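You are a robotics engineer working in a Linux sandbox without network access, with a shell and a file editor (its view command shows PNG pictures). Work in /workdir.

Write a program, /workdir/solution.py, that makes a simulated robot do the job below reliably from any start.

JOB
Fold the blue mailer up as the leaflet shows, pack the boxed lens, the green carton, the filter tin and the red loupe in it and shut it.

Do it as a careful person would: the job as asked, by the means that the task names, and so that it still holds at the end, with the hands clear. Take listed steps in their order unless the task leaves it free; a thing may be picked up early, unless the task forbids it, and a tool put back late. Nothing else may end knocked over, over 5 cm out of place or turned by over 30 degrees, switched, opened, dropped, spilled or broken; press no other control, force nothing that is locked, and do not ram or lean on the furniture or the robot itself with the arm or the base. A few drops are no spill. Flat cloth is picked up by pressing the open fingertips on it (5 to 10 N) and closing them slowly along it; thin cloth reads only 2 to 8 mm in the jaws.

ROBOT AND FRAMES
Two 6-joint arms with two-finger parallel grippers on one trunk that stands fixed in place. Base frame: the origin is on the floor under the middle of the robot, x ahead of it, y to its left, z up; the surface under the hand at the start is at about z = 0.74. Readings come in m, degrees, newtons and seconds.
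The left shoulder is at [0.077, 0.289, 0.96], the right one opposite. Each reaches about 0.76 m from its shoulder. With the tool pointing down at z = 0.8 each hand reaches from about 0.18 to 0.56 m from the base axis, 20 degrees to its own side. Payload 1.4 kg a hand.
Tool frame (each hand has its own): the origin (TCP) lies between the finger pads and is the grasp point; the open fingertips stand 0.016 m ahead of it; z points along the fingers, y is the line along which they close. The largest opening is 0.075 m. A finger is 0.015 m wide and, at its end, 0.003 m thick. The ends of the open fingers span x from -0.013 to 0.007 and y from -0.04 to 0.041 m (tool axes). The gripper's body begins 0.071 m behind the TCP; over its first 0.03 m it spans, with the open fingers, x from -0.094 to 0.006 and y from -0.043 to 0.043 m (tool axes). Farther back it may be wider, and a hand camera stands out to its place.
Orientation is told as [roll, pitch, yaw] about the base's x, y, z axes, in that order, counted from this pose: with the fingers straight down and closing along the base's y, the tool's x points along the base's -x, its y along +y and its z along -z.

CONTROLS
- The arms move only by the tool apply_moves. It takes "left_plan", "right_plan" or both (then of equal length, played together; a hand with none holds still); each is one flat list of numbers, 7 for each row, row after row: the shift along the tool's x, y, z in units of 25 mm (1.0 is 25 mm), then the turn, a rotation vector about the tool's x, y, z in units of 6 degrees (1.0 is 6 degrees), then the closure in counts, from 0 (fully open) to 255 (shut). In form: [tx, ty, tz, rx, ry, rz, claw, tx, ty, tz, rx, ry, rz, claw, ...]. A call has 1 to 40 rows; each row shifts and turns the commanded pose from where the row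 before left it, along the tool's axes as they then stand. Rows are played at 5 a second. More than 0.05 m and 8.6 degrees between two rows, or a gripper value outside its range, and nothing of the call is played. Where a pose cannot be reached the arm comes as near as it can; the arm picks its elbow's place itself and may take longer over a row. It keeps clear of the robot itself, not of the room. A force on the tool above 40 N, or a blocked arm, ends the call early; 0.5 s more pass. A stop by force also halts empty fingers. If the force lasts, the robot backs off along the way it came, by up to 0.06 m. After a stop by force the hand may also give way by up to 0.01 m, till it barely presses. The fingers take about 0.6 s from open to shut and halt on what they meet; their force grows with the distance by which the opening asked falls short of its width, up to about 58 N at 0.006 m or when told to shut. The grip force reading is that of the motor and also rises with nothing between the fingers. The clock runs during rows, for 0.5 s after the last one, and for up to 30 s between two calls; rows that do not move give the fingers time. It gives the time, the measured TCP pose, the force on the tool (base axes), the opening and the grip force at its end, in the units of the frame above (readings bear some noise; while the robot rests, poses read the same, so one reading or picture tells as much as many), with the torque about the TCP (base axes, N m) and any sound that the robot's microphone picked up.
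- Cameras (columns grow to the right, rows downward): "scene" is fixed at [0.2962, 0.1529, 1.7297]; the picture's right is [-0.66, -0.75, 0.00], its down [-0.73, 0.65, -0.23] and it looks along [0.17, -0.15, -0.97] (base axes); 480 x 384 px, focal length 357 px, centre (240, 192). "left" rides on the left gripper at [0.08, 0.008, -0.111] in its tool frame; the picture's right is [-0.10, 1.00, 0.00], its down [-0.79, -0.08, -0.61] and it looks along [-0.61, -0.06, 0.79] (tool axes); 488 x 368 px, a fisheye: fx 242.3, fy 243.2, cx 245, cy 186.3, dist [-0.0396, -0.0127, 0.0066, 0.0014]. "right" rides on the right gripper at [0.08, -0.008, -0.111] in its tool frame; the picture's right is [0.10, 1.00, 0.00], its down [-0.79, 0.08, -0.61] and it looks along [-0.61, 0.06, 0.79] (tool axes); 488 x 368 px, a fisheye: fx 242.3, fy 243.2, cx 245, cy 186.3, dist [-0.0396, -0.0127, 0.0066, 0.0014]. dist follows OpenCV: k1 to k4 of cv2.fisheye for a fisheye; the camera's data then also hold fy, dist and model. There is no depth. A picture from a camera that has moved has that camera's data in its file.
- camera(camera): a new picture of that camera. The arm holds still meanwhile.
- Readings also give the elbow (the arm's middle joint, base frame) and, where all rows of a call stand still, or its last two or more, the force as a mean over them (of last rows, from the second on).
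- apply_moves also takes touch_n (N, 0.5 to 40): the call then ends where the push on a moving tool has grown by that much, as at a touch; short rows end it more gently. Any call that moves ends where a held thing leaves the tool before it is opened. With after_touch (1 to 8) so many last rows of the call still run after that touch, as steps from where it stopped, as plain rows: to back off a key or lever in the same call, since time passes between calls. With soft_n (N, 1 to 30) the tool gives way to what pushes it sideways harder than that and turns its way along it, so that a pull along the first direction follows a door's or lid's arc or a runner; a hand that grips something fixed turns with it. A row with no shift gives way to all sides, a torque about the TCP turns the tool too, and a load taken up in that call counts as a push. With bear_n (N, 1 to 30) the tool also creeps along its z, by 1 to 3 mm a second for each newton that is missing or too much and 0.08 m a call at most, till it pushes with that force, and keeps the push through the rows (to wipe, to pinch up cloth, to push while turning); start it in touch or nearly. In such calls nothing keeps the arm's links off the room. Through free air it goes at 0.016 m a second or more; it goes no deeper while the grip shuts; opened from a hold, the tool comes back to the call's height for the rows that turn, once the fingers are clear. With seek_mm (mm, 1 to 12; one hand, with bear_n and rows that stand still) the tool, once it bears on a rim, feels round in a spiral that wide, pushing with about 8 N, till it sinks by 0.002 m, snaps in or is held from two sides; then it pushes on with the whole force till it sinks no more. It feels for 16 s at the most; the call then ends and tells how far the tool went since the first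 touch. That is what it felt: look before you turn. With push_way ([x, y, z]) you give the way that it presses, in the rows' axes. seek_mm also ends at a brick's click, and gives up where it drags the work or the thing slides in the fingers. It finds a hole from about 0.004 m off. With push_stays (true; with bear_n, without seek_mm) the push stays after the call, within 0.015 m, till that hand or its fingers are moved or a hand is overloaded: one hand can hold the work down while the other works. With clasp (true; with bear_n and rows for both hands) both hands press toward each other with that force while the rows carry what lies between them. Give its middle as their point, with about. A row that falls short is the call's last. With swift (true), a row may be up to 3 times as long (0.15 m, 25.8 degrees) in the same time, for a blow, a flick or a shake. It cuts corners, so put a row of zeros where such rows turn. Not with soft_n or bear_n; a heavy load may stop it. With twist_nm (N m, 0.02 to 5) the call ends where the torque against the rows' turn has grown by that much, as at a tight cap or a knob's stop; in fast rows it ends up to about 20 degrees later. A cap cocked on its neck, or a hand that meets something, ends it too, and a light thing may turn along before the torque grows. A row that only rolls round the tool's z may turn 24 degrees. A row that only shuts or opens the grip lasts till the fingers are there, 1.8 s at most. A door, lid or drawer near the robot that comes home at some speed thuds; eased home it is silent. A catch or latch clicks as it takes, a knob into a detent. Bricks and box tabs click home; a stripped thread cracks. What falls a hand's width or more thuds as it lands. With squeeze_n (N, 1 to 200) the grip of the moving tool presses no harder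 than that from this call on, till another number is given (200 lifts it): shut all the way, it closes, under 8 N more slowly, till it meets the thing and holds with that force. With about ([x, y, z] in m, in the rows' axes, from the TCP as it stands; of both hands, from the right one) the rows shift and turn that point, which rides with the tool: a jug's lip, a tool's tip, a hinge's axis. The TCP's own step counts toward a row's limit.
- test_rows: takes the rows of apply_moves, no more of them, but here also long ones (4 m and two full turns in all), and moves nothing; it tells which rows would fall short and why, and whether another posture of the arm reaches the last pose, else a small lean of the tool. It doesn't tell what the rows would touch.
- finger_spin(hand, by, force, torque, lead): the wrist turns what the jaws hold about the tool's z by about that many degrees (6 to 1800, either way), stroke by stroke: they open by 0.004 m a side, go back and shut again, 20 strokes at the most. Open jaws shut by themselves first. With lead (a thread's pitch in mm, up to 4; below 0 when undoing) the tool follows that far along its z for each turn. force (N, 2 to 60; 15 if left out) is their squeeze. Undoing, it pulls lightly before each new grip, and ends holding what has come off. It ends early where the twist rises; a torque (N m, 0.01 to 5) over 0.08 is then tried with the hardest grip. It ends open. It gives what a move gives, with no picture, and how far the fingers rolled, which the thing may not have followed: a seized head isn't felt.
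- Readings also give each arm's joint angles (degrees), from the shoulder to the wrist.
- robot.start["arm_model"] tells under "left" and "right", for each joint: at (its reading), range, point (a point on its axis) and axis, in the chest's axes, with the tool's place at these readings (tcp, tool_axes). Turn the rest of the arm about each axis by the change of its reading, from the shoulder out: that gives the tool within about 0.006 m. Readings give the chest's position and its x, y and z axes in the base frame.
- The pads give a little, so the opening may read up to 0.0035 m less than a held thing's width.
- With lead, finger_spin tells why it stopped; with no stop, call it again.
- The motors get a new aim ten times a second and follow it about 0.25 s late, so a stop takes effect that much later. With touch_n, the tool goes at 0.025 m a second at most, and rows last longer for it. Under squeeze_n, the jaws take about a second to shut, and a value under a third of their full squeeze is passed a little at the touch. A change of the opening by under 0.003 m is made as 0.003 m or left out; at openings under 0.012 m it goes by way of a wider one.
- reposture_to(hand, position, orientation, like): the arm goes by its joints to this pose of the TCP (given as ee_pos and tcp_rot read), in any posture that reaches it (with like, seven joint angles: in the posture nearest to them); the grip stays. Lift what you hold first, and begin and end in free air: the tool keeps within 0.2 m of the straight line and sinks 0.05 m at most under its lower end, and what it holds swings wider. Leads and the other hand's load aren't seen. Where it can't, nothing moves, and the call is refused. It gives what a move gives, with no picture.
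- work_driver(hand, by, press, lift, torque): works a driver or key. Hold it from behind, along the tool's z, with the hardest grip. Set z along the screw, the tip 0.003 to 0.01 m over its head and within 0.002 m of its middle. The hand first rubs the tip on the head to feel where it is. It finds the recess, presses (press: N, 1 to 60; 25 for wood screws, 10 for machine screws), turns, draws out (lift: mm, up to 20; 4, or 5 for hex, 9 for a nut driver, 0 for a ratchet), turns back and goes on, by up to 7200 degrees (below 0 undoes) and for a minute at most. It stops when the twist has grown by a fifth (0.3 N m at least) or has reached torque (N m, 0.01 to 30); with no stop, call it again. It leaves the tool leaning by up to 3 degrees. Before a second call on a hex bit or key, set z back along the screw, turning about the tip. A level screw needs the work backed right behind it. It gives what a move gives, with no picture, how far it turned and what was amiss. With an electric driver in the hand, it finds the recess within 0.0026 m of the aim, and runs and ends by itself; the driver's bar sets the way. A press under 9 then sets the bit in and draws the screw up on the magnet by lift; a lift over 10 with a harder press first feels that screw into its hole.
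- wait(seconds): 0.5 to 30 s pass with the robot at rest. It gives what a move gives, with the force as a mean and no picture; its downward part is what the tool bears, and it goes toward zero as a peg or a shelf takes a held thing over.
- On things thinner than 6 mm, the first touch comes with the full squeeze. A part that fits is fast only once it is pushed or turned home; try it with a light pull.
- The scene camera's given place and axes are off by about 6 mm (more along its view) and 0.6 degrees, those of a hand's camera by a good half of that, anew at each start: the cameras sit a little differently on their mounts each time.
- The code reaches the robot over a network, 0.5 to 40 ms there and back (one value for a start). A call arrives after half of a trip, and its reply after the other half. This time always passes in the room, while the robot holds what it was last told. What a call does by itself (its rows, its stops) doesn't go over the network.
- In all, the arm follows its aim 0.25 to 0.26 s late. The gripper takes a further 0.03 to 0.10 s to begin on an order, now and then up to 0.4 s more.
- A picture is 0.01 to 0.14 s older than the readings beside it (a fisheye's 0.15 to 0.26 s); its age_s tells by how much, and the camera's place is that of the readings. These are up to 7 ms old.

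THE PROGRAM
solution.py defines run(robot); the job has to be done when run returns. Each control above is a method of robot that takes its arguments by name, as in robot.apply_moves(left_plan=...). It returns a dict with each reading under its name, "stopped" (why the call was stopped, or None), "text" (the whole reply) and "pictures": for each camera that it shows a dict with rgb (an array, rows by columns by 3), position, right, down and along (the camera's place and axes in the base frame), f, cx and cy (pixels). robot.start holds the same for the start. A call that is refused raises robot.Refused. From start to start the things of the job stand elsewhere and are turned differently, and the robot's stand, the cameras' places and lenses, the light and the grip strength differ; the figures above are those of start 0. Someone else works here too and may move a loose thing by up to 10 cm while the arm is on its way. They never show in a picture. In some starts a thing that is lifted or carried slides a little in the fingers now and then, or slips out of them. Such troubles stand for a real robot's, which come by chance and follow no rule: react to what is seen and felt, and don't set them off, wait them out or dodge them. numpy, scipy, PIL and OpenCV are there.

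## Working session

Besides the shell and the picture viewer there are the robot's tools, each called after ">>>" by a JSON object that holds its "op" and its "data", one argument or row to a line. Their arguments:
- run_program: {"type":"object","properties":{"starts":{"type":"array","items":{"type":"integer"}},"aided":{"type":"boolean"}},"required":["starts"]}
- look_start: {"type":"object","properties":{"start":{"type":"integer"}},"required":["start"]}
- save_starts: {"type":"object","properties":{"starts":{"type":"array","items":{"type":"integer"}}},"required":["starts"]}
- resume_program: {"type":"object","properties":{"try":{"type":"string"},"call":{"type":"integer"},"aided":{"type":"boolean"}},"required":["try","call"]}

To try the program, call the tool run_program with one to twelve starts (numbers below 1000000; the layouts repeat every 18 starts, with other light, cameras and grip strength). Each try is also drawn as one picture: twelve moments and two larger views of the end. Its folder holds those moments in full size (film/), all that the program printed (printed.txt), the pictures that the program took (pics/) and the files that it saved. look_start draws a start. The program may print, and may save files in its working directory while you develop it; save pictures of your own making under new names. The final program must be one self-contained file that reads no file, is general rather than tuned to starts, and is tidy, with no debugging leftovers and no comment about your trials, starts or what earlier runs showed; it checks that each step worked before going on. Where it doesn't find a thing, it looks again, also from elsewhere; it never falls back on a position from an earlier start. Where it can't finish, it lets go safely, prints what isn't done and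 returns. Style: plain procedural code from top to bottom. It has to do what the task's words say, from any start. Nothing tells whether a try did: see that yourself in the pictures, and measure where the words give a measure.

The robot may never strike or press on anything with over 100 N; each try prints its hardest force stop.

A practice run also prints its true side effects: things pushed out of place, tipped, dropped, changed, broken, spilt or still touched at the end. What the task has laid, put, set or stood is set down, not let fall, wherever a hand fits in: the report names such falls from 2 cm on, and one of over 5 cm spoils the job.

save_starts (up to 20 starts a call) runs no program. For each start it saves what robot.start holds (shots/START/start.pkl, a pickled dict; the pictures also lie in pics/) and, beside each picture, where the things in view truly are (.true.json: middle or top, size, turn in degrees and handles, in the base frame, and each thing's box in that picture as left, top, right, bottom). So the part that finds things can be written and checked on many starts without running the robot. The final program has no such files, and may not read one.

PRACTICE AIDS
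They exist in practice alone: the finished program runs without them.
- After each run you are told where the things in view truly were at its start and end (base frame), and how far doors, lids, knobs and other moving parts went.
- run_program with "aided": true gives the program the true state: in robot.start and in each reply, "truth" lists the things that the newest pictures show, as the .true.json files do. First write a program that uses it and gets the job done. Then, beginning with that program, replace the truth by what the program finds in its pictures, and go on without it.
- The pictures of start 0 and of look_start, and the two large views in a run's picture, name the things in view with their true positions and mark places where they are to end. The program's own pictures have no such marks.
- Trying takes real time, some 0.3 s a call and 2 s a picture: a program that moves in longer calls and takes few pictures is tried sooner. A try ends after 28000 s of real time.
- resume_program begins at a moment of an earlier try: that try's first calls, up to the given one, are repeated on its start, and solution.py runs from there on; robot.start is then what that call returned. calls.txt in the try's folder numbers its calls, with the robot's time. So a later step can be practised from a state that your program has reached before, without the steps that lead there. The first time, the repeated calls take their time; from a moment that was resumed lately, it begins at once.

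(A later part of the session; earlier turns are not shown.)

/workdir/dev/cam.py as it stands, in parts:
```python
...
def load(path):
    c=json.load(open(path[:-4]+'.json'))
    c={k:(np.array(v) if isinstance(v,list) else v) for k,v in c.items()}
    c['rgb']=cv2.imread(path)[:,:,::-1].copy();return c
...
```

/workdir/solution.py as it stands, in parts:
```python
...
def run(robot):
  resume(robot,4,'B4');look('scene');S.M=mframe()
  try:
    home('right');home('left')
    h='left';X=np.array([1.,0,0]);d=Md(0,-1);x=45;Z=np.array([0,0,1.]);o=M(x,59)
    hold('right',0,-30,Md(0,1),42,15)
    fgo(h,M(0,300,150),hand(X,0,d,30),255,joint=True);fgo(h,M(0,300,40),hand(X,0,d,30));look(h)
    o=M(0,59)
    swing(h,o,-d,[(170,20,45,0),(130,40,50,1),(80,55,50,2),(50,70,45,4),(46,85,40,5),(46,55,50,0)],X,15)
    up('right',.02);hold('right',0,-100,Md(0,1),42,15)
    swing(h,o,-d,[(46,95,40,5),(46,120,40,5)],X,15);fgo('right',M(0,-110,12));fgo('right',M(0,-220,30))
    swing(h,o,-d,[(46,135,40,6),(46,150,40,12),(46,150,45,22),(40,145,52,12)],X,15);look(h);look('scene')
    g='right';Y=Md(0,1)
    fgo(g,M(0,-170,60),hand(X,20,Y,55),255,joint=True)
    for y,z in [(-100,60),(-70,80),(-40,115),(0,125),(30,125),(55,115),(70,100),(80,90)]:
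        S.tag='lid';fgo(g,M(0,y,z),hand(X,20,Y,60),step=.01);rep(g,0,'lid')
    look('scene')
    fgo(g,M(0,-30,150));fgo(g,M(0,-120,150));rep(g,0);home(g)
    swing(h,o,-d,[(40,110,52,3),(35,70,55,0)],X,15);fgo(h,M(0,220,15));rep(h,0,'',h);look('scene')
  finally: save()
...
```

```bash
cd /workdir; cat dev/lib.py; cat dev/ops.py; cat t.sh
```

```text
import numpy as np,pickle,sys
from kin import *
np.set_printoptions(suppress=True,linewidth=200,precision=3)
class S: pass
LOG=[]
def log(*a):
    with open('log.txt','a') as f: print(*a,file=f)
def save():
    pickle.dump(LOG,open('log.pkl','wb'))
def pose(h): return np.array(S.last[h+'_ee_pos']),rpy(*S.last[h+'_tcp_rot'])
def joints(h): return np.array(S.last[h+'_joint angles'])[J6]
def init(robot):
    S.r=robot;S.last=robot.start;S.arm={h:make_arm(robot.start,h) for h in ('left','right')}
    S.cmd={h:pose(h) for h in S.arm};S.claw={h:0 for h in S.arm};S.truth={};S.n=0
    truth(robot.start)
def truth(r):
    for t in r.get('truth',[]): S.truth[t['name'].replace('blue mailer ','')]=t
def angles():
    return ' '.join(f"{''.join(w[0] for w in n.split())}={t['now']:.0f}" for n,t in sorted(S.truth.items()) if 'now' in t and abs(t['now'])>0.6)
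def mstate():
    m=S.truth['blue mailer'];return f"M {m['centre']} yaw {m['yaw']} tilt {m['tilt']} "+angles()
def rows(h,way):
    p,R=S.cmd[h];out=[]
    for p1,R1,c in way:
        out+=list(R.T@(p1-p)/0.025)+list(np.degrees(rotvec(R.T@R1))/6)+[c];p,R=p1,R1
    return [float(v) for v in out]
def line(p,R,p1,R1,c0,c1,n):
    rv=rotvec(R.T@R1)
    return [(p+(p1-p)*k/n,R@Rot.from_rotvec(rv*k/n).as_matrix(),c1) for k in range(1,n+1)]
def play(ways,**kw):
    n=max(len(w) for w in ways.values())
    ways={h:w+[w[-1]]*(n-len(w)) for h,w in ways.items()}
    for i in range(0,n,40):
        S.last=S.r.apply_moves(**{h+'_plan':rows(h,w[i:i+40]) for h,w in ways.items()},**kw);S.n+=1
        truth(S.last)
        for h,w in ways.items():
            S.cmd[h]=w[i:i+40][-1][:2];S.claw[h]=w[i:i+40][-1][2]
            q,Q=pose(h)
            log(S.n,h,'p',np.round(q*1000,1),'err',np.round((q-S.cmd[h][0])*1000,1),np.round(np.degrees(rotvec(Q@S.cmd[h][1].T)),1),'F',S.last[h+'_force'],'w',S.last[h+'_gripper_width'],S.last['stopped'] or '',[l for l in S.last['text'].split('\n') if 'sound' in l or 'hear' in l or 'short' in l] or '')
        LOG.append(dict(kind='move',cmd=dict(S.cmd),r={k:v for k,v in S.last.items() if k!='pictures'}))
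        if 'out of reach' in S.last['text']: raise RuntimeError([l for l in S.last['text'].split('\n') if 'reach' in l])
        if S.last['stopped']:
            log('TIP STOP',S.last['stopped'][:90]);raise RuntimeError('stopped')
    return S.last
def way_to(h,p1,R1=None,claw=None,step=0.03,turn=7,start=None):
    p,R=start or S.cmd[h];p1=np.array(p1,float);R1=R if R1 is None else R1;claw=S.claw[h] if claw is None else claw
    n=int(max(1,np.ceil(np.linalg.norm(p1-p)/step),np.ceil(np.degrees(np.linalg.norm(rotvec(R.T@R1)))/turn)))
    return line(p,R,p1,R1,S.claw[h],claw,n)
def go(h,p1,R1=None,claw=None,step=0.03,turn=7,**kw):
    return play({h:way_to(h,p1,R1,claw,step,turn)},**kw)
def joint_way(h,p1,R1,claw=None):
    A=S.arm[h];q0,_=ik(A,*S.cmd[h],joints(h));q1,e=ik(A,np.array(p1,float),R1)
    assert e<1e-3,('unreachable',h,p1,q1,e)
    claw=S.claw[h] if claw is None else claw
    n=1
    while True:
        w=[fk(A,q0+(q1-q0)*k/n) for k in range(n+1)]
        if all(np.linalg.norm(a[0]-b[0])<0.04 and np.degrees(np.linalg.norm(rotvec(a[1].T@b[1])))<8 for a,b in zip(w,w[1:])): break
        n+=1
    return [(p,R,claw) for p,R in w[1:]]
def jgo(h,p1,R1,claw=None): return play({h:joint_way(h,p1,R1,claw)})
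def look(c,tag=''):
    r=S.r.camera(camera=c);S.n+=1;truth(r)
    LOG.append(dict(kind='pic',cam=c,tag=tag,pic=r['pictures'][c],cmd=dict(S.cmd),truth=r.get('truth'),r={k:v for k,v in S.last.items() if k!='pictures'}))
    if 'blue mailer' in S.truth: log(S.n,'look',c,tag,mstate())
    return r['pictures'][c]
# ---- calibrated layer
from cal import *
BAND=np.array([0.25,0.75,0.55,0.45,0.45,0.35])
KJ=np.array([75,75,75,11,11,10.])
PLAY=np.array([0,0,0,.6,.6,.6])
def use_cal(B):
    S.F={h:np.zeros(3) for h in B}
    S.cal=B;S.q={h:ik(S.arm[h],*pose(h),joints(h))[0] for h in B};S.dir={h:np.zeros(6) for h in B};S.aim={h:where(h) for h in B}
def qread(h): return ik(S.arm[h],*pose(h),joints(h))[0]
def where(h):
    q=qread(h);F=np.array(S.last[h+'_force']);p,R,J,_=fk(S.arm[h],q,True)
    return true_fk(S.cal[h],q+PLAY*(J.T@np.r_[F,np.cross(R[:,2]*0.0135,F)]),grav(S.arm[h],q))
def to_cmd(h,way,ff=1.0):
    out=[]
    for p,R,c,*F in way:
        q,e=true_ik(S.cal[h],p,R,S.q[h]);S.F[h]=F=F[0] if F else np.zeros(3)
        dq=fk(S.arm[h],q,True)[2].T@np.r_[F,np.cross(R[:,2]*0.0135,F)]*(57.3/KJ+PLAY)
        if e>2e-3: log('UNREACH',h,p,q,e)
        S.dir[h]=np.clip(S.dir[h]+(q-S.q[h])/0.15,-1,1);S.q[h]=q
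        A=S.arm[h];out.append((*fk(A,np.clip(q+dq+ff*BAND*S.dir[h],A['rng'][:,0]+.5,A['rng'][:,1]-.5)),c));S.aim[h]=(p,R)
    return out
def tplay(ways,ff=1.0,**kw):
    r=play({h:to_cmd(h,w,ff) for h,w in ways.items()},**kw)
    for h in ways:
        p,R=where(h);log('    true',h[0],np.round(p*1000,1),'err',np.round((p-S.aim[h][0])*1000,1),np.round(np.degrees(rotvec(R@S.aim[h][1].T)),1))
    return r
def tline(h,p1,R1=None,claw=None,step=0.03,turn=6,start=None): return way_to(h,p1,R1,claw,step,turn,start or S.aim[h])
def tgo(h,p1,R1=None,claw=None,step=0.03,turn=6,ff=1.0,**kw): return tplay({h:tline(h,p1,R1,claw,step,turn)},ff,**kw)
def tjway(h,p1,R1,claw=None):
    B=S.cal[h];q0=S.q[h];q1,e=true_ik(B,np.array(p1,float),R1);assert e<1e-3,('unreachable',h,p1,q1,e)
    claw=S.claw[h] if claw is None else claw;n=1
    while True:
        w=[true_fk(B,q0+(q1-q0)*k/n) for k in range(n+1)]
        if all(np.linalg.norm(a[0]-b[0])<0.033 and np.degrees(np.linalg.norm(rotvec(a[1].T@b[1])))<6.5 for a,b in zip(w,w[1:])): break
        n+=1
    return [(p,R,claw) for p,R in w[1:]]
def tjgo(h,p1,R1,claw=None): return tplay({h:tjway(h,p1,R1,claw)})
TIPZ=0.0135
def mframe():
    m=S.truth['blue mailer'];return rot([0,0,1],m['yaw']),np.r_[m['centre'][:2],0.74]
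def M(x,y,z=0.):
    R,t=S.M;return t+R@np.array([x,y,z])/1000
def Md(x,y,z=0.): return S.M[0]@np.array([x,y,z],float)
def width(claw): return 0.075*(1-claw/255)
def tipgo(h,p,R=None,claw=None,side=0,joint=False,**kw):
    R=S.aim[h][1] if R is None else R;c=S.claw[h] if claw is None else claw
    t=p-R@[0,side*(width(c)/2+0.0015),TIPZ]
    return tjgo(h,t,R,claw) if joint else tgo(h,t,R,claw,**kw)
def tip(h,side=0):
    p,R=where(h);return p+R@[0,side*(S.last[h+'_gripper_width']/2+0.0015),TIPZ]
def inM(p): return np.round(S.M[0].T@(p-S.M[1])*1000,1)
def lean(d,tilt,fin):
    """tool pointing down and, by tilt, along d; fin = way its -x side faces"""
    z=np.array(d)*np.sin(np.radians(tilt))+np.array([0,0,-np.cos(np.radians(tilt))]);return frame(z,-np.array(fin,float))
def tipway(h,pts,side=0,step=0.004,turn=5,start=None):
    """pts: (tip, R, claw)"""
    way=[];cur=start or S.aim[h]
    for p,R,c in pts:
        t=p-R@[0,side*(width(c)/2+0.0015),TIPZ];way+=way_to(h,t,R,c,step,turn,cur);cur=(t,R)
    return way
def wait(s):
    S.last=S.r.wait(seconds=s);S.n+=1;truth(S.last)
def pol(r,a): return r*np.cos(np.radians(a)),r*np.sin(np.radians(a))
# ---- second layer: tip at tool (TIPX, side*w/2, TIPZ)
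TIPX=0.004
def hand(fin,pitch=0,d=(0,0,0),roll=0):
    fin=np.array(fin,float);fin/=np.linalg.norm(fin)
    R=frame([0,0,-1],-fin)@rot([0,1,0],-pitch)
    s=np.sign(R[:,1]@np.array(d,float))
    return rot(fin,-s*roll*np.sign(np.cross(fin,[0,0,-1])@R[:,1])*-1)@R if roll else R
def sideof(R,d): return 1 if R[:,1]@np.array(d,float)>0 else -1
def toff(c,side): return np.array([TIPX,side*width(c)/2,TIPZ])
def fway(h,pts,side=0,step=0.004,turn=5):
    way=[];cur=S.aim[h]
    for p,R,c in pts:
        t=p-R@toff(c,side);way+=way_to(h,t,R,c,step,turn,cur);cur=(t,R)
    return way
def fgo(h,p,R=None,c=None,side=0,step=0.02,joint=False,F=(0,0,0),**kw):
    R=S.aim[h][1] if R is None else R;c=S.claw[h] if c is None else c
    if joint: return tjgo(h,p-R@toff(c,side),R,c)
    F=np.array(F,float);F0=S.F[h];w=fway(h,[(p,R,c)],side,step);n=int(np.ceil(np.linalg.norm(F-F0)/2))
    if len(w)<n: w=line(*S.aim[h],*w[-1][:2],0,c,n)
    return tplay({h:[(*a,F0+(F-F0)*(k+1)/len(w)) for k,a in enumerate(w)]},**kw)
def ftip(h,side=0):
    p,R=where(h);return p+R@[TIPX,side*S.last[h+'_gripper_width']/2,TIPZ]
def rep(h,side,t='',pic=None):
    if pic: look(pic)
    log('TIP',t,inM(ftip(h,side)),'F',np.round(S.M[0].T@S.last[h+'_force'],1),mstate(),*[l for l in S.last['text'].split('\n') if 'sound' in l.lower() or 'click' in l])
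from col import *
def calib_poses(h,m,n,seed=1):
    s=1 if h=='left' else -1;rng=np.random.default_rng(seed);out=[]
    while len(out)<n:
        p=np.array([rng.uniform(.3,.5),s*rng.uniform(-.08,.2),rng.uniform(.79,.9)])
        R=rot([0,0,1],rng.uniform(-110,30)*s)@rpy(rng.uniform(-35,35),rng.uniform(-35,10),0)
        q,e=ik(S.arm[h],p,R)
        if e>1e-4 or margin(S.arm[h],q)<6: continue
        H,arm=balls(S.arm[h],q,0.075)
        if gap_body(H,arm)<0.04 or (H[:,2]-H[:,3]).min()<0.785: continue
        c=p+R@[.08,0,-.111];d=R@[-.61,0,.79];v=m-c
        if v@d/np.linalg.norm(v)<0.6: continue
        out.append((q,p,R))
    o=[out.pop(0)]
    while out: o.append(out.pop(int(np.argmin([np.abs(a[0]-o[-1][0]).max() for a in out]))))
    return o
def calib_all():
    from vis0 import true_pose,fit_cam,axes
    B={}
    for h,s in (('right',-1),('left',1)): jgo(h,[0.27,s*0.42,0.97],rpy(0,0,0))
    look('scene');Rm,tm=true_pose(S.truth)
    for h,s in (('right',-1),('left',1)):
        E=[]
        for q,p,R in calib_poses(h,tm+Rm@[0,.05,0],24):
            if S.cmd[h][0][2]<0.83: go(h,S.cmd[h][0]+[0,0,0.03])
            jgo(h,p,R);play({h:[(p,R,0)]*2});c=look(h)
            Rc,tc,n,r,H=fit_cam(c,Rm,tm);log('fit',n,r)
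            if n>60: E.append(dict(p=pose(h)[0],R=pose(h)[1],q=joints(h),Rn=axes(c),tn=c['position'],Rc=Rc,tc=tc))
        go(h,S.cmd[h][0]+[0,0,0.05]);jgo(h,[0.27,s*0.42,0.97],rpy(0,0,0))
        B[h],x,r=calibrate(S.arm[h],E);log('TIP cal',h,len(E),r,x[:6])
    return B
# ---- gap logging and dry run
_to_cmd=to_cmd
def to_cmd(h,way,ff=1.0):
    o='left' if h=='right' else 'right';O=np.r_[balls(S.arm[o],S.q[o],width(S.claw[o]))];g=[9,9,9];out=[]
    for w in way:
        out+=_to_cmd(h,[w],ff);H,arm=balls(S.arm[h],S.q[h],width(w[2]));p,R=S.aim[h];T=hand_balls(width(w[2]))
        g=np.minimum(g,[gap(np.r_[H,arm],O),gap_body(H,arm),margin(S.arm[h],S.q[h])/1000])
    if S.dry and (g<[0.025,0.02,0.004]).any(): print('  gap',h,S.tag,inM(S.aim[h][0]),'other %.0f body %.0f joint %.0f'%tuple(g*1000))
    log('    gap',np.round(g*1000))
    return out
S.dry=False;S.tag=''
class Fake:
    def __init__(s,n,truth=None):
        s.start=pickle.load(open(f'/workdir/shots/{n}/start.pkl','rb'));import json
        s.start['truth']=json.load(open(f'/workdir/shots/{n}/pics/000_scene.true.json'))['things'];s.r=dict(s.start,text='',stopped=None);S.dry=True
        s.p={h:(np.array(s.start[h+'_ee_pos']),rpy(*s.start[h+'_tcp_rot'])) for h in ('left','right')};s.r.pop('truth')
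    def apply_moves(s,**k):
        for h in s.p:
            if h+'_plan' in k:
                p,R=s.p[h]
                for r in np.reshape(k[h+'_plan'],(-1,7)):
                    assert np.linalg.norm(r[:3])<2 and np.linalg.norm(r[3:6])<8.6/6,r
                    p=p+R@r[:3]*.025;R=R@Rot.from_rotvec(np.radians(r[3:6]*6)).as_matrix()
                s.p[h]=p,R;s.r[h+'_ee_pos']=p;s.r[h+'_tcp_rot']=to_rpy(R);s.r[h+'_gripper_width']=width(r[6])
                q=ik(S.arm[h],p,R,S.q[h])[0];s.r[h+'_joint angles']=np.insert(q,2,0)
        return s.r
    def camera(s,camera): return dict(pictures={camera:None})
    def wait(s,seconds): return s.r
_log=log
def log(*a):
    if S.dry and a[0]=='UNREACH': print(S.tag,*a)
    elif not S.dry: _log(*a)
def setM(x,y,yaw):
    S.M=(rot([0,0,1],yaw),np.array([x,y,.74])) if S.dry else mframe()
def home(h):
    s=1 if h=='left' else -1;fgo(h,np.array([0.3,s*0.33,0.92]),hand([1,0,0]),joint=True)
def up(h,d=0.06):
    p,R=S.aim[h];p=p+R@toff(0,0)
    if S.F[h].any(): fgo(h,p+[0,0,.003])
    fgo(h,p+[0,0,d])
def resume(robot,st,cal):
    """after resume_program: both hands must be in free air"""
    s=pickle.load(open(f'/workdir/shots/{st}/start.pkl','rb'))
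    S.r=robot;S.last=robot.start;S.arm={h:make_arm(s,h) for h in ('left','right')};S.truth={};S.n=0;truth(robot.start)
    if not S.dry: wait(0.5)
    S.claw={h:255*(1-S.last[h+'_gripper_width']/.075) if S.last[h+'_gripper_width']<.074 else 0 for h in S.arm};S.cmd={}
    for h in S.arm:
        S.cmd[h]=pose(h)
        if not S.dry: robot.reposture_to(hand=h,position=list(S.last[h+'_ee_pos']),orientation=list(S.last[h+'_tcp_rot']))
    use_cal(pickle.load(open(f'/workdir/dev/{cal}.pkl','rb')))
from lib import *
def hold(h,x,y,fin,pitch,N=15,c=0,push=(0,0,0)):
    S.tag='hold';R=hand(fin,pitch);fgo(h,M(x,y,40),R,c,joint=True);fgo(h,M(x,y,1),step=0.008);fgo(h,M(x,y,1),F=np.array([0,0,-N])+push);rep(h,0,'hold')
def fpath(h,pts,side=0,step=0.004,**kw):
    """pts: (tip,R,claw,F)"""
    way=[];cur=S.aim[h];F0=S.F[h]
    for p,R,c,F in pts:
        t=p-R@toff(c,side);w=way_to(h,t,R,c,step,5,cur);F=np.array(F,float);n=int(np.ceil(np.linalg.norm(F-F0)/3))
        if len(w)<n: w=line(*cur,t,R,c,c,n)
        way+=[(*a,F0+(F-F0)*(k+1)/len(w)) for k,a in enumerate(w)];cur=(t,R);F0=F
    return tplay({h:way},**kw)
def crack(h,o,out,L,fin,Fc=12,top=42,tilt=12,brk=22,lift=2.,dbg=False):
    """hinge point o (world), flap runs along out"""
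    S.tag='crack';d=-np.array(out,float);R=hand(fin,0,d,tilt);c=60;sd=sideof(R,-d);Z=np.array([0,0,1.])
    at=lambda r,z:o+(-d*r+Z*z)/1000
    fgo(h,at(L+9,40),R,c,sd,joint=True);fgo(h,at(L+9,0),side=sd,step=0.008)
    fpath(h,[(at(L+5,0),R,c,-Z*2),(at(L-2,0),R,c,d*3-Z*2),(at(L-2,0),R,c,d*5-Z*2),(at(L-2,0),R,c,d*8-Z*2),(at(L-2,0),R,c,d*Fc-Z*2)],sd);rep(h,sd,'edge')
    P=[]
    for a,f,z0 in [(brk*.3,1,lift*.7),(brk*.6,1,lift),(brk,1,lift*.7),((brk+top)/2,1,-1.5),(top,.95,-3.5)]:
        u,z=pol(L-2,a);P.append((at(u,z+2),R,c,d*Fc*f+Z*z0))
        if dbg: fpath(h,P[-1:],sd,0.004);rep(h,sd,a)
    if not dbg: fpath(h,P,sd,0.004);rep(h,sd,a)
    fpath(h,[(at(u+3,z),R,c,d*2),(at(L+15,z+5),R,c,d*0)],sd,0.008);rep(h,sd,'free')
def swing(h,o,out,pts,fin,pitch=0,c=255,dbg=True):
    S.tag='swing';d=-np.array(out,float);Z=np.array([0,0,1.]);P=[]
    for r,a,t,f in pts:
        u,z=pol(1,a);P.append((o+(-d*u*r+Z*(z*r+1.5))/1000,hand(fin,pitch,d,t),c,f*(d*z+Z*u)))
        if dbg: fpath(h,P[-1:],0,0.006);rep(h,0,(r,a))
    if not dbg: fpath(h,P,0,0.006);rep(h,0,(r,a))
#!/bin/bash
grep -h TIP $(ls -d /workdir/runs/*|tail -1)/log.txt | sed 's/TIP //; s/  */ /g' | awk '{m=$0; sub(/.* M \[/,"M [",m); sub(/ tilt [0-9]+.*/,"",m); if(m==p){sub(/M \[.*yaw [-0-9.]+ /,"")}; p=m; sub(/tilt 0 /,""); print}'
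```

```bash
cd /workdir; cat dev/kin.py dev/cam.py dev/model.py dev/vis0.py dev/cal.py dev/col.py; tail -5 runs/032_start4/calls.txt; ls runs/032_start4
```

```text
import numpy as np
from scipy.spatial.transform import Rotation as Rot
R0=np.diag([-1.,1,-1])
def rpy(r,p,y): return Rot.from_euler('xyz',[r,p,y],degrees=True).as_matrix()@R0
def to_rpy(R): return Rot.from_matrix(R@R0).as_euler('xyz',degrees=True)
def rot(axis,deg):
    x,y,z=axis; a=np.radians(deg); c,s=np.cos(a),np.sin(a); C=1-c
    return np.array([[c+x*x*C,x*y*C-z*s,x*z*C+y*s],[y*x*C+z*s,c+y*y*C,y*z*C-x*s],[z*x*C-y*s,z*y*C+x*s,c+z*z*C]])
def rotvec(R): return Rot.from_matrix(R).as_rotvec()
J6=[0,1,3,4,5,6]
def make_arm(start,h):
    m=start['arm_model'][h]; c=np.array(start['chest position'])
    ax=np.array(m['axis'])[J6]; ax/=np.linalg.norm(ax,axis=1)[:,None]
    return dict(at=np.array(m['at'])[J6],rng=np.array(m['range'])[J6],pt=np.array(m['point'])[J6]+c,ax=ax,tcp=np.array(m['tcp'])+c,R=Rot.from_matrix(np.array(m['tool_axes']).T).as_matrix())
def fk(A,q,full=False):
    R=np.eye(3);t=np.zeros(3);P=[];X=[]
    for i in range(6):
        P.append(R@A['pt'][i]+t);X.append(R@A['ax'][i])
        r=rot(A['ax'][i],q[i]-A['at'][i])
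        t=t+R@(A['pt'][i]-r@A['pt'][i]);R=R@r
    p=R@A['tcp']+t;R=R@A['R']
    if not full: return p,R
    P=np.array(P);X=np.array(X)
    return p,R,np.vstack([np.cross(X,p-P).T,X.T]),P
def ik(A,p,R,q0=None,it=40):
    if q0 is None:
        az=np.degrees(np.arctan2(*(p-0.19*R[:,2]-A['pt'][0])[1::-1]))
        a0=np.degrees(np.arctan2(*(A['pt'][3]-A['pt'][0])[1::-1]))
        q0=np.array([A['at'][0]+(az-a0)*A['ax'][0][2],45,90,40,90,0.])
        _,Q=fk(A,q0); w=Q.T@R[:,0]; q0[5]=np.clip(np.degrees(np.arctan2(w[1],w[0]))*np.sign(A['ax'][5]@A['R'][:,2]),-117,117)
    q=np.array(q0,float)
    for k in range(it):
        pp,RR,J,_=fk(A,q,True)
        e=np.r_[p-pp,rotvec(R@RR.T)*0.2];J[3:]*=0.2
        if np.linalg.norm(e)<2e-5: break
        dq=np.degrees(np.linalg.solve(J.T@J+1e-5*np.eye(6),J.T@e))
        q=np.clip(q+dq*min(1,25/np.abs(dq).max()),A['rng'][:,0],A['rng'][:,1])
    return q,np.linalg.norm(e)
def margin(A,q): return np.minimum(q-A['rng'][:,0],A['rng'][:,1]-q).min()
def frame(z,x):
    z=np.array(z,float);z/=np.linalg.norm(z);x=np.array(x,float);x-=z*(x@z);x/=np.linalg.norm(x)
    return np.c_[x,np.cross(z,x),z]
import numpy as np,cv2,json
def load(path):
    c=json.load(open(path[:-4]+'.json'))
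    c={k:(np.array(v) if isinstance(v,list) else v) for k,v in c.items()}
    c['rgb']=cv2.imread(path)[:,:,::-1].copy();return c
def axes(c):
    u,_,v=np.linalg.svd(np.c_[c['right'],c['down'],c['along']]);return u@v
def lens(c,v):
    if c.get('model')=='fisheye':
        r=np.hypot(v[...,0],v[...,1])+1e-12;t=np.arctan2(r,v[...,2]);k=c['dist'];t2=t*t
        d=t*(1+t2*(k[0]+t2*(k[1]+t2*(k[2]+t2*k[3]))))/r
        return np.stack([c['cx']+c['f']*d*v[...,0],c['cy']+c['fy']*d*v[...,1]],-1)
    return np.stack([c['cx']+c['f']*v[...,0]/v[...,2],c['cy']+c['f']*v[...,1]/v[...,2]],-1)
def proj(c,P): return lens(c,(np.asarray(P)-c['position'])@axes(c))
def unlens(c,uv):
    uv=np.asarray(uv,float)
    x=(uv[...,0]-c['cx'])/c['f'];y=(uv[...,1]-c['cy'])/c.get('fy',c['f'])
    if c.get('model')=='fisheye':
        d=np.hypot(x,y)+1e-12;t=d.copy();k=c['dist']
        for _ in range(8):
            t2=t*t;t=d/(1+t2*(k[0]+t2*(k[1]+t2*(k[2]+t2*k[3]))))
        return np.stack([np.sin(t)*x/d,np.sin(t)*y/d,np.cos(t)],-1)
    v=np.stack([x,y,np.ones_like(x)],-1);return v/np.linalg.norm(v,axis=-1,keepdims=True)
def ray(c,uv): return unlens(c,uv)@axes(c).T
def warp(c,P):
    uv=proj(c,P).astype(np.float32);return cv2.remap(c['rgb'],uv[...,0],uv[...,1],cv2.INTER_CUBIC)
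import numpy as np
from kin import rot
# name: (parent, pivot, axis, outline) in mm; x to the right, y to the lid, flat
def _arc(cx,cy,r,a0,a1,n): return [(cx+r*np.cos(a),cy+r*np.sin(a)) for a in np.radians(np.linspace(a0,a1,n))]
PAN={'base':(None,(0,0),(1,0),[(-93,-59),(93,-59),(93,59),(-93,59)]),
 'front':('base',(0,-59),(-1,0),[(-90,-117)]+_arc(0,-117,10.5,180,0,7)+[(90,-117),(90,-59),(-90,-59)]),
 'back':('base',(0,59),(1,0),[(-90,59),(90,59),(90,117),(-90,117)]),
 'lid':('back',(0,117),(1,0),[(-83,117),(83,117),(83,232),(-83,232)]),
 'tuck':('lid',(0,232),(1,0),[(-78,232),(78,232)]+_arc(58,263,20,0,90,5)+_arc(-58,263,20,90,180,5))}
for s,n in ((1,'R'),(-1,'L')):
    m=lambda pts:[(s*x,y) for x,y in pts][::s]
    PAN['fear'+n]=('front',(s*90,0),(0,-s),m([(90,-116),(121,-113),(145,-99),(145,-62),(90,-61)]))
    PAN['bear'+n]=('back',(s*90,0),(0,-s),m([(90,61),(145,62),(145,99),(121,113),(90,116)]))
    PAN['outer'+n]=('base',(s*93,0),(0,-s),m([(93,-59.5),(151.5,-59.5),(151.5,59.5),(93,59.5)]))
    PAN['top'+n]=('outer'+n,(s*151.5,0),(0,-s),m([(151.5,-57),(158,-57),(158,57),(151.5,57)]))
    PAN['inner'+n]=('top'+n,(s*158,0),(0,-s),m([(158,-56),(215,-54),(215,54),(158,56)]))
    PAN['wing'+n]=('lid',(s*82,0),(0,-s),m([(82,120),(95,123),(110,134),(122,150),(131,167),(131,209),(82,225)]))
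TRUE={'front':'front wall','back':'back wall','lid':'lid','tuck':'tuck flap'}
for n,w in (('R','right'),('L','left')):
    TRUE.update({'fear'+n:w+' front ear','bear'+n:w+' back ear','outer'+n:w+' outer wall','top'+n:w+' wall top','inner'+n:w+' inner wall','wing'+n:w+' lid wing'})
def frames(ang):
    F={}
    for n,(par,pv,ax,_) in PAN.items():
        if par is None: F[n]=(np.eye(3),np.zeros(3));continue
        R,t=F[par];r=rot([*ax,0],ang.get(n,0));p=np.array([*pv,0])/1000
        F[n]=(R@r,t+R@(p-r@p))
    return F
def flat_edges(step=4.):
    import cv2
    P=[];N=[]
    polys=[np.array(v[3],np.float32) for v in PAN.values()]
    for poly in polys:
        for a,b in zip(poly,np.roll(poly,-1,0)):
            L=np.linalg.norm(b-a);k=max(1,int(L/step));t=(b-a)/L;n=np.array([t[1],-t[0]])
            for i in range(k):
                p=a+(b-a)*(i+.5)/k
                if all(cv2.pointPolygonTest(q,tuple(map(float,p+n*d)),False)<0 for q in polys for d in (1.5,4,7)): P.append(p);N.append(n)
    return np.c_[np.array(P)/1000,np.zeros(len(P))],np.c_[np.array(N),np.zeros(len(P))]
import numpy as np,cv2
from cam import *
from model import *
from kin import *
from scipy.ndimage import map_coordinates
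EP,EN=flat_edges()
def blueness(c):
    im=cv2.GaussianBlur(c['rgb'].astype(np.float32),(0,0),0.7)
    return (im[...,2]-im[...,0])/(im.sum(-1)+30),im.mean(-1)
def fit_cam(c,Rm,tm,show=None):
    """camera pose given the flat blank at Rm,tm"""
    b,g=blueness(c);R=axes(c);t=c['position'].copy()
    P=EP@Rm.T+tm;N=EN@Rm.T
    im=cv2.GaussianBlur(c['rgb'].astype(np.float32),(0,0),0.7)
    for rng in (30,30,20,12,8,5,3,3):
        uv=lens(c,(P-t)@R);T=np.cross(N,Rm[:,2]);tt=lens(c,(P+T*1e-3-t)@R)-uv
        n=np.c_[tt[:,1],-tt[:,0]];n/=np.linalg.norm(n,axis=1)[:,None]
        n*=np.sign(((lens(c,(P+N*1e-3-t)@R)-uv)*n).sum(1))[:,None]
        s=np.arange(-rng-3,rng+3.01,0.5);Q=uv[:,None]+s[None,:,None]*n[:,None]
        B=map_coordinates(b,[Q[...,1],Q[...,0]],order=1,cval=np.nan);G=map_coordinates(g,[Q[...,1],Q[...,0]],order=1)
        D=np.nan_to_num(B[:,:-12]-B[:,12:])*(G[:,12:]>0.95*G[:,:-12])*(G[:,12:]>55)
        D=D*np.exp(-0.5*(s[6:-6]/(rng*1.2))**2)
        k=D.argmax(1);ok=D.max(1)>0.06
        off=np.zeros(len(P))
        for i in np.nonzero(ok)[0]:
            col=np.stack([map_coordinates(im[...,ch],[Q[i,k[i]:k[i]+13,1],Q[i,k[i]:k[i]+13,0]],order=1) for ch in range(3)],1)
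            d=col[-1]-col[0];a=np.clip((col-col[0])@d/(d@d+1e-6),0,1)
            off[i]=s[k[i]]+0.5*((1-a).sum()-0.5)
        tgt=uv+off[:,None]*n
        for it in range(4):
            def res(d):
                R2=Rot.from_rotvec(d[:3]).as_matrix()@R
                return ((lens(c,(P[ok]-t-d[3:])@R2)-tgt[ok])*n[ok]).sum(1)
            r=res(np.zeros(6));J=np.stack([(res(np.eye(6)[j]*1e-5)-r)/1e-5 for j in range(6)],1)
            w=1/(1+(r/max(0.5,rng/4))**2)
            H=J.T@(J*w[:,None])+np.diag([1/.05**2]*3+[1/.01**2]*3)*(rng/6)**2
            d=-np.linalg.solve(H,J.T@(w*r));R=Rot.from_rotvec(d[:3]).as_matrix()@R;t=t+d[3:]
    if show is not None:
        o=cv2.resize(c['rgb'][:,:,::-1],None,fx=2,fy=2)
        for p,k in zip(lens(c,(P-t)@R),ok): cv2.circle(o,tuple(np.round((p+.25)*2).astype(int)),1,(0,255,0) if k else (0,0,255),-1)
        show.append(o)
    return R,t,int((np.abs(r)<1).sum()),float(np.median(np.abs(r))),H
def true_pose(truth):
    A=[];B=[]
    for n,w in TRUE.items():
        t=truth.get(w)
        piv={'front':(0,-59),'back':(0,59),'lid':(0,117.3),'tuck':(0,232),'fear':(90,-88.3),'bear':(90,88.3),'outer':(93,0),'top':(151.5,0),'inner':(158,0),'wing':(82,173)}[n.rstrip('LR')]
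        if t: A.append([piv[0]*(-1 if n[-1]=='L' else 1)/1000,piv[1]/1000]);B.append(t['pivot'][:2])
    A.append([0,0]);B.append(truth['blue mailer']['centre'][:2])
    A=np.array(A);B=np.array(B);a=A-A.mean(0);b=B-B.mean(0)
    yaw=np.degrees(np.arctan2((a[:,0]*b[:,1]-a[:,1]*b[:,0]).sum(),(a*b).sum()));R=rot([0,0,1],yaw)
    return R,np.r_[B.mean(0)-R[:2,:2]@A.mean(0),0.7415]
import numpy as np
from kin import *
from scipy.optimize import least_squares
NP=60
PRI=np.r_[[2.]*6,[0.5]*3,[0.25]*15,[3.]*3,[1.]*15,[0.1,0.15,0.15,0.5,0.5,0.5],[0.4]*3,[3.]*3,[0.3]*3,[1.0]*3]
def grav(A,q):
    p,R,J,P=fk(A,q,True)
    pts=[(P[1]+P[2])/2,(P[2]+P[3])/2,P[4],p-0.11*R[:,2]-0.04*R[:,0]];g=np.zeros(6)
    for c,m,f in zip(pts,[1.0,0.9,0.4,0.75],[1,2,3,5]):
        d=c-P[:f+1];g[:f+1]+=-9.81*m*(d[:,1]*J[3,:f+1]-d[:,0]*J[4,:f+1])
    return g
def bend(A,x):
    B=dict(A);ax=A['ax']+np.cross(np.radians(x[6:24].reshape(6,3)),A['ax'])
    r=np.cumsum(np.radians(x[6:24].reshape(6,3)),0);B['ax']=np.array([Rot.from_rotvec(r[i]).apply(A['ax'][i]) for i in range(6)])
    pt=A['pt'].copy();d=x[24:42].reshape(6,3)*1e-3;pt[0]+=d[0]
    for i in range(1,6): pt[i]=pt[i-1]+Rot.from_rotvec(r[i-1]).apply(A['pt'][i]-A['pt'][i-1])+d[i]
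    B['pt']=pt;B['tcp']=pt[5]+Rot.from_rotvec(r[5]).apply(A['tcp']-A['pt'][5])+A['R']@x[57:60]*1e-3
    B['R']=Rot.from_rotvec(r[5]).as_matrix()@A['R']@Rot.from_rotvec(np.radians(x[54:57])).as_matrix()
    B['off']=x[:6];B['sag']=x[42:48]+[0,0.06,0.06,0.7,0.7,0.7];B['nom']=A
    B['mR']=Rot.from_rotvec(np.radians(x[48:51])).as_matrix();B['mt']=x[51:54]*1e-3
    return B
def true_fk(B,q,g=None): return fk(B,q+B['off']+B['sag']*(grav(B['nom'],q) if g is None else g))
def true_ik(B,p,R,q0=None):
    C=dict(B);C['rng']=B['rng']+B['off'][:,None]
    qt,e=ik(C,p,R,None if q0 is None else q0+B['off'])
    q=qt-B['off'];q=qt-B['off']-B['sag']*grav(B['nom'],q)
    return q,e
def calibrate(A,E):
    Q=[ik(A,d['p'],d['R'],d['q'])[0] for d in E];G=[grav(A,q) for q in Q]
    def res(x):
        B=bend(A,x);out=[]
        for d,q,g in zip(E,Q,G):
            p,R=true_fk(B,q,g)
            Rc=R@B['mR']@d['R'].T@d['Rn'];tc=p+R@(d['R'].T@(d['tn']-d['p'])+B['mt'])
            a=rotvec(d['Rc']@Rc.T);b=d['tc']-tc+np.cross(a,d['p']-d['tn'])
            out.append(np.r_[np.degrees(a)/0.17,b/0.0007])
        return np.r_[np.ravel(out),x/PRI]
    r=least_squares(res,np.zeros(NP),method='lm',max_nfev=400)
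    return bend(A,r.x),r.x,r.fun[:6*len(E)].reshape(-1,6).std(0)*[.17,.17,.17,.7,.7,.7]
import numpy as np
from kin import *
def _seg(a,b,r,n): return [[*(np.array(a)+(np.array(b)-np.array(a))*k),r] for k in np.linspace(0,1,n)]
def hand_balls(w):
    """spheres (x,y,z,r in m) in the tool frame"""
    w=w*500;B=[]
    for s in (-1,1):
        B+=[[3,s*(w+2),10,4],[-1,s*(w+4),0,7],[-5,s*(w+6),-15,10],[-20,s*(w+5),-17,8]]
        B+=_seg([-6,s*(w+9),-33],[-40,s*(w+7),-35],11,3)+_seg([-7,s*(w+12),-52],[-68,s*(w+9),-54],13,4)
    for y in (-31,0,31): B+=_seg([-7,y,-78],[-81,y,-78],15,4)
    B+=_seg([-44,0,-110],[-44,0,-165],33,3)+_seg([0,0,-135],[62,0,-122],11,4)+[[84,0,-117,18]]
    return np.array(B)/1000
def balls(A,q,w):
    p,R,_,P=fk(A,q,True);H=hand_balls(w);H=np.c_[H[:,:3]@R.T+p,H[:,3]]
    wr=p+R@[-.044,0,-.166]
    arm=_seg(P[1],P[2],.04,6)+_seg(P[2],P[3],.042,7)+_seg(P[3],wr,.042,3)+_seg(P[4],P[4]+(P[4]-wr)*.9,.042,2)
    return H,np.array(arm)
def gap_box(B,lo,hi):
    d=np.maximum(np.maximum(np.array(lo)-B[:,:3],B[:,:3]-np.array(hi)),0)
    return (np.linalg.norm(d,axis=1)-B[:,3]).min()
def gap_body(H,arm): return gap_box(np.r_[H,arm[8:]],[-.2,-.42,.86],[.15,.42,.92])
def gap(B,C): return (np.linalg.norm(B[:,None,:3]-C[None,:,:3],axis=2)-B[:,None,3]-C[None,:,3]).min()
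33 61.2 s apply_moves
34 65.0 s apply_moves
35 65.1 s camera
36 65.1 s camera
37 65.2 s camera
calls.txt
film
film.png
log.pkl
log.txt
pics
printed.txt
solution.py
```

View /workdir/start0/pics/000_scene.png

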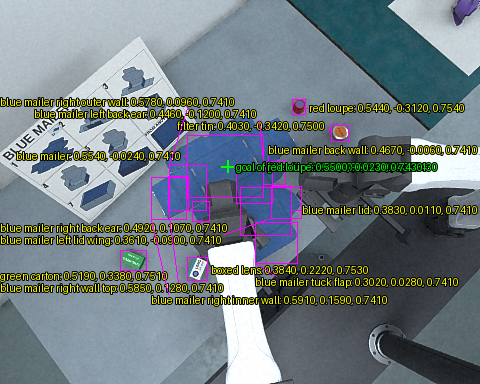

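```bash
cd /workdir; python3 - <<'E'
import json
d=json.load(open('shots/4/pics/000_scene.true.json'))
print(d.keys())
for t in d['things']: print(json.dumps(t)[:420])
E
sed -i 's/,(70,100),(80,90)\]/]/' solution.py; cd /tmp && python3 /workdir/solution.py
```

```text
dict_keys(['time_s', 'things'])
{"name": "blue mailer", "centre": [0.368, 0.029, 0.741], "size": [0.186, 0.118, 0.003], "yaw": -2.0, "tilt": 0, "foot_top_z": [0.74, 0.743], "box": [147, 171, 228, 262]}
{"name": "boxed lens", "centre": [0.557, 0.261, 0.753], "size": [0.052, 0.036, 0.027], "yaw": -4.0, "tilt": 0, "foot_top_z": [0.74, 0.767], "box": [128, 103, 146, 123]}
{"name": "blue mailer inside", "top": [0.368, 0.033, 0.743], "size": [0.142, 0.091], "yaw": -2.0}
{"name": "green carton", "centre": [0.381, 0.359, 0.751], "size": [0.056, 0.034, 0.022], "yaw": -169.0, "tilt": 0, "foot_top_z": [0.74, 0.762], "box": [54, 146, 76, 172]}
{"name": "filter tin", "centre": [0.271, -0.317, 0.75], "size": [0.045, 0.045, 0.02], "yaw": -48.0, "tilt": 0, "foot_top_z": [0.74, 0.76]}
{"name": "red loupe", "centre": [0.526, -0.381, 0.754], "size": [0.038, 0.038, 0.028], "yaw": -46.0, "tilt": 0, "foot_top_z": [0.74, 0.768], "box": [366, 211, 385, 228]}
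{"name": "blue mailer lid", "centre": [0.374, 0.204, 0.741], "moves": "turns", "axis": [1.0, -0.04, 0.0], "pivot": [0.372, 0.146, 0.741], "now": -0.0, "shut_open": [90.0, 0.0], "box": [86, 151, 160, 226]}
{"name": "blue mailer back wall", "centre": [0.371, 0.117, 0.741], "moves": "turns", "axis": [1.0, -0.04, 0.0], "pivot": [0.37, 0.088, 0.741], "now": -0.0, "shut_open": [90.0, 0.0], "box": [126, 163, 183, 239]}
{"name": "blue mailer left lid wing", "centre": [0.271, 0.209, 0.741], "handles": [[0.252, 0.222, 0.741]], "moves": "turns", "axis": [0.04, 1.0, 0.0], "pivot": [0.292, 0.205, 0.741], "now": 0.0, "shut_open": [90.0, 0.0], "box": [84, 208, 127, 236]}
{"name": "blue mailer front wall", "centre": [0.364, -0.058, 0.741], "moves": "turns", "axis": [-1.0, 0.04, 0.0], "pivot": [0.365, -0.03, 0.741], "now": 0.0, "shut_open": [90.0, 0.0], "box": [194, 192, 242, 272]}
{"name": "blue mailer left back ear", "centre": [0.255, 0.12, 0.741], "handles": [[0.234, 0.117, 0.741]], "moves": "turns", "axis": [0.04, 1.0, 0.0], "pivot": [0.281, 0.121, 0.741], "now": 0.0, "shut_open": [90.0, 0.0], "box": [122, 230, 147, 260]}
{"name": "blue mailer tuck flap", "centre": [0.377, 0.286, 0.741], "handles": [[0.378, 0.304, 0.741]], "moves": "turns", "axis": [1.0, -0.04, 0.0], "pivot": [0.376, 0.261, 0.741], "now": -0.0, "shut_open": [90.0, 0.0], "box": [71, 163, 107, 205]}
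{"name": "blue mailer right lid wing", "centre": [0.478, 0.201, 0.741], "handles": [[0.498, 0.213, 0.741]], "moves": "turns", "axis": [-0.04, -1.0, 0.0], "pivot": [0.456, 0.199, 0.741], "now": 0.0, "shut_open": [90.0, 0.0], "box": [126, 142, 160, 165]}
{"name": "blue mailer right back ear", "centre": [0.487, 0.111, 0.741], "handles": [[0.508, 0.107, 0.741]], "moves": "turns", "axis": [-0.04, -1.0, 0.0], "pivot": [0.461, 0.114, 0.741], "now": 0.0, "shut_open": [90.0, 0.0], "box": [163, 147, 191, 172]}
{"name": "blue mailer right front ear", "centre": [0.48, -0.062, 0.741], "handles": [[0.501, -0.059, 0.741]], "moves": "turns", "axis": [-0.04, -1.0, 0.0], "pivot": [0.454, -0.063, 0.741], "now": -0.0, "shut_open": [90.0, 0.0], "box": [228, 173, 251, 199]}
{"name": "blue mailer left front ear", "centre": [0.248, -0.053, 0.741], "handles": [[0.228, -0.048, 0.741]], "moves": "turns", "axis": [0.04, 1.0, 0.0], "pivot": [0.274, -0.056, 0.741], "now": -0.0, "shut_open": [90.0, 0.0], "box": [185, 261, 216, 290]}
  gap right lid [ -0.4  42.8 122. ] other 24 body 74 joint 44
```

>>> {"op": "resume_program", "data": {
  "try": "032_start4",
  "call": 37,
  "aided": true
}}

```text
start 4: the program ran to its end; ended at 138 s after 49 calls; force stops 0; side effects: none; picture: runs/033_start4/film.png
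truly, at the start (base frame, m): blue mailer middle [0.368, 0.029, 0.741], turned -2.0 degrees; boxed lens middle [0.557, 0.261, 0.753], turned -4.0 degrees; blue mailer inside top [0.368, 0.033, 0.743], turned -2.0 degrees; green carton middle [0.381, 0.359, 0.751], turned -169.0 degrees; filter tin middle [0.271, -0.317, 0.75], turned -48.0 degrees; red loupe middle [0.526, -0.381, 0.754], turned -46.0 degrees; blue mailer lid middle [0.374, 0.204, 0.741], turned to -0.0 degrees (shut 90.0, open 0.0); blue mailer back wall middle [0.371, 0.117, 0.741], turned to -0.0 degrees (shut 90.0, open 0.0); blue mailer left lid wing middle [0.271, 0.209, 0.741], turned to 0.0 degrees (shut 90.0, open 0.0); blue mailer front wall middle [0.364, -0.058, 0.741], turned to 0.0 degrees (shut 90.0, open 0.0); blue mailer left back ear middle [0.255, 0.12, 0.741], turned to 0.0 degrees (shut 90.0, open 0.0); blue mailer tuck flap middle [0.377, 0.286, 0.741], turned to -0.0 degrees (shut 90.0, open 0.0); blue mailer right lid wing middle [0.478, 0.201, 0.741], turned to 0.0 degrees (shut 90.0, open 0.0); blue mailer right back ear middle [0.487, 0.111, 0.741], turned to 0.0 degrees (shut 90.0, open 0.0); blue mailer right front ear middle [0.48, -0.062, 0.741], turned to -0.0 degrees (shut 90.0, open 0.0); blue mailer left front ear middle [0.248, -0.053, 0.741], turned to -0.0 degrees (shut 90.0, open 0.0)
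truly, at the end (base frame, m): blue mailer middle [0.367, 0.018, 0.741], turned -2.0 degrees; boxed lens middle [0.557, 0.261, 0.753], turned -4.0 degrees; blue mailer inside top [0.367, 0.022, 0.743], turned -2.0 degrees; green carton middle [0.381, 0.359, 0.751], turned -169.0 degrees; filter tin middle [0.271, -0.317, 0.75], turned -48.0 degrees; red loupe middle [0.526, -0.381, 0.754], turned -46.0 degrees; blue mailer lid middle [0.371, 0.129, 0.838], turned to -37.3 degrees (shut 90.0, open 0.0); blue mailer tuck flap middle [0.373, 0.183, 0.899], turned to 17.0 degrees (shut 90.0, open 0.0); blue mailer back wall middle [0.37, 0.082, 0.77], turned to 80.5 degrees (shut 90.0, open 0.0); blue mailer left lid wing middle [0.268, 0.133, 0.839], turned to 0.1 degrees (shut 90.0, open 0.0); blue mailer right lid wing middle [0.475, 0.126, 0.839], turned to 0.0 degrees (shut 90.0, open 0.0); blue mailer left back ear middle [0.254, 0.092, 0.768], turned to -12.4 degrees (shut 90.0, open 0.0); blue mailer right back ear middle [0.485, 0.083, 0.768], turned to -12.4 degrees (shut 90.0, open 0.0); blue mailer left outer wall middle [0.245, 0.023, 0.742], turned to 0.0 degrees (shut 90.0, open 0.0); blue mailer right outer wall middle [0.49, 0.014, 0.742], turned to 0.0 degrees (shut 90.0, open 0.0); blue mailer left wall top middle [0.213, 0.024, 0.742], turned to 0.0 degrees (shut 90.0, open 0.0)
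truly, parts that move: blue mailer lid turns from 90 (shut) to 0 (open) degrees: -0 at the start, -83.6 to 20.8 on the way, -37.3 at the end; blue mailer back wall turns from 90 (shut) to 0 (open) degrees: -0 at the start, -0 to 147.4 on the way, 80.5 at the end; blue mailer left lid wing turns from 90 (shut) to 0 (open) degrees: 0 at the start, 0 to 0.1 on the way, 0.1 at the end; blue mailer front wall turns from 90 (shut) to 0 (open) degrees: 0 at the start, 0 to 0 on the way, 0 at the end; blue mailer left back ear turns from 90 (shut) to 0 (open) degrees: 0 at the start, -27.4 to 0 on the way, -12.4 at the end; blue mailer tuck flap turns from 90 (shut) to 0 (open) degrees: -0 at the start, -0 to 49.6 on the way, 17 at the end; blue mailer right lid wing turns from 90 (shut) to 0 (open) degrees: 0 at the start, 0 to 0 on the way, 0 at the end; blue mailer right back ear turns from 90 (shut) to 0 (open) degrees: 0 at the start, -27.4 to 0 on the way, -12.4 at the end
```

```bash
cd /workdir; ./t.sh
```

```text
hold [ -2.9 -29.9 2.3] F [-0.9 -1.3 20. ] M [0.368, 0.029, 0.741] yaw -2.0 bw=28 l=8 tf=23
(170, 20) [ 0.2 219.9 57.5] F [ 1.2 1.5 -0.6] bw=28 l=8 tf=23
(130, 40) [ 1.7 156. 96.6] F [-0.1 0.1 1.3] bw=38 l=12 tf=19
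(80, 55) [ 0.8 103.4 68.2] F [0.2 2.5 1. ] bw=56 l=12 tf=21
(50, 70) [-0.9 70.1 56.7] F [-1.2 3.9 2.6] bw=81 l=8 tf=21
(46, 85) [-0.8 52.6 57.7] F [-1.1 1.7 0.4] bw=99 l=8 tf=21
(46, 55) [ 0.1 78.7 54. ] F [-0.6 2.9 6.2] bw=73 l=8 tf=21
hold [ -5.1 -98.5 2.6] F [-2. -3.6 24.3] bw=72 l=8 tf=21
(46, 95) [ 0.1 44.1 55.3] F [0.3 2.8 0.5] bw=108 l=8 tf=21
(46, 120) [-1. 26.1 45.8] F [-1.8 3.5 3.8] bw=128 l=6 tf=21
(46, 135) [-1. 19. 38.9] F [-1.8 4.4 4.5] M [0.368, 0.027, 0.741] yaw -2.0 bw=137 lbe=-2 l=6 rbe=-2 tf=21
(46, 150) [-1.2 14.7 34.7] F [-3.1 10.2 17.1] bw=142 lbe=-9 l=6 rbe=-9 tf=21
(46, 150) [-0.9 12.5 30.6] F [-1.4 11. 21.8] bw=147 lbe=-22 l=6 rbe=-22 tf=21
(40, 145) [ 1.2 15.2 31.1] F [ 0.5 -0.7 8.8] bw=147 lbe=-27 l=6 rbe=-27 tf=21
lid [ -1.7 -104. 57. ] F [-0.1 -1.1 -0.4] bw=147 lbe=-27 l=2 rbe=-27 tf=21
lid [ 1.5 -72.3 79.4] F [ 0.9 -1.6 -1.4] bw=146 lbe=-26 l=-10 rbe=-26 tf=16
lid [ 0.2 -45.4 107.4] F [ 0.6 -1.4 -2.6] bw=145 lbe=-24 l=-21 rbe=-24 tf=9
lid [ 0.6 -8.1 115.3] F [-1.3 -2.6 1.2] bw=145 lbe=-22 l=-44 rbe=-22 tf=17
lid [ 0.1 24.5 118.7] F [-0.9 -2.1 1. ] bw=145 lbe=-22 l=-66 rbe=-22 tf=17
lid [ 3. 51.7 113.2] F [-0.8 -3.1 2.2] bw=145 lbe=-22 l=-83 rbe=-22 tf=17
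 [ 0.6 -122.1 150. ] F [ 1.2 0.3 -0.7] bw=145 lbe=-22 l=-39 rbe=-22 tf=17
(40, 110) [-5.6 41.5 38.8] F [0.8 1.2 0.8] M [0.367, 0.025, 0.741] yaw -2.0 bw=115 lbe=-12 l=-37 rbe=-12 tf=17
(35, 70) [-3.5 72. 31.5] F [-0.4 -0.7 1. ] M [0.367, 0.018, 0.741] yaw -2.0 bw=80 lbe=-12 l=-37 rbe=-12 tf=17
 [ -2.8 218.2 13.7] F [-0.8 -1.3 0.8] bw=80 lbe=-12 l=-37 rbe=-12 tf=17
```

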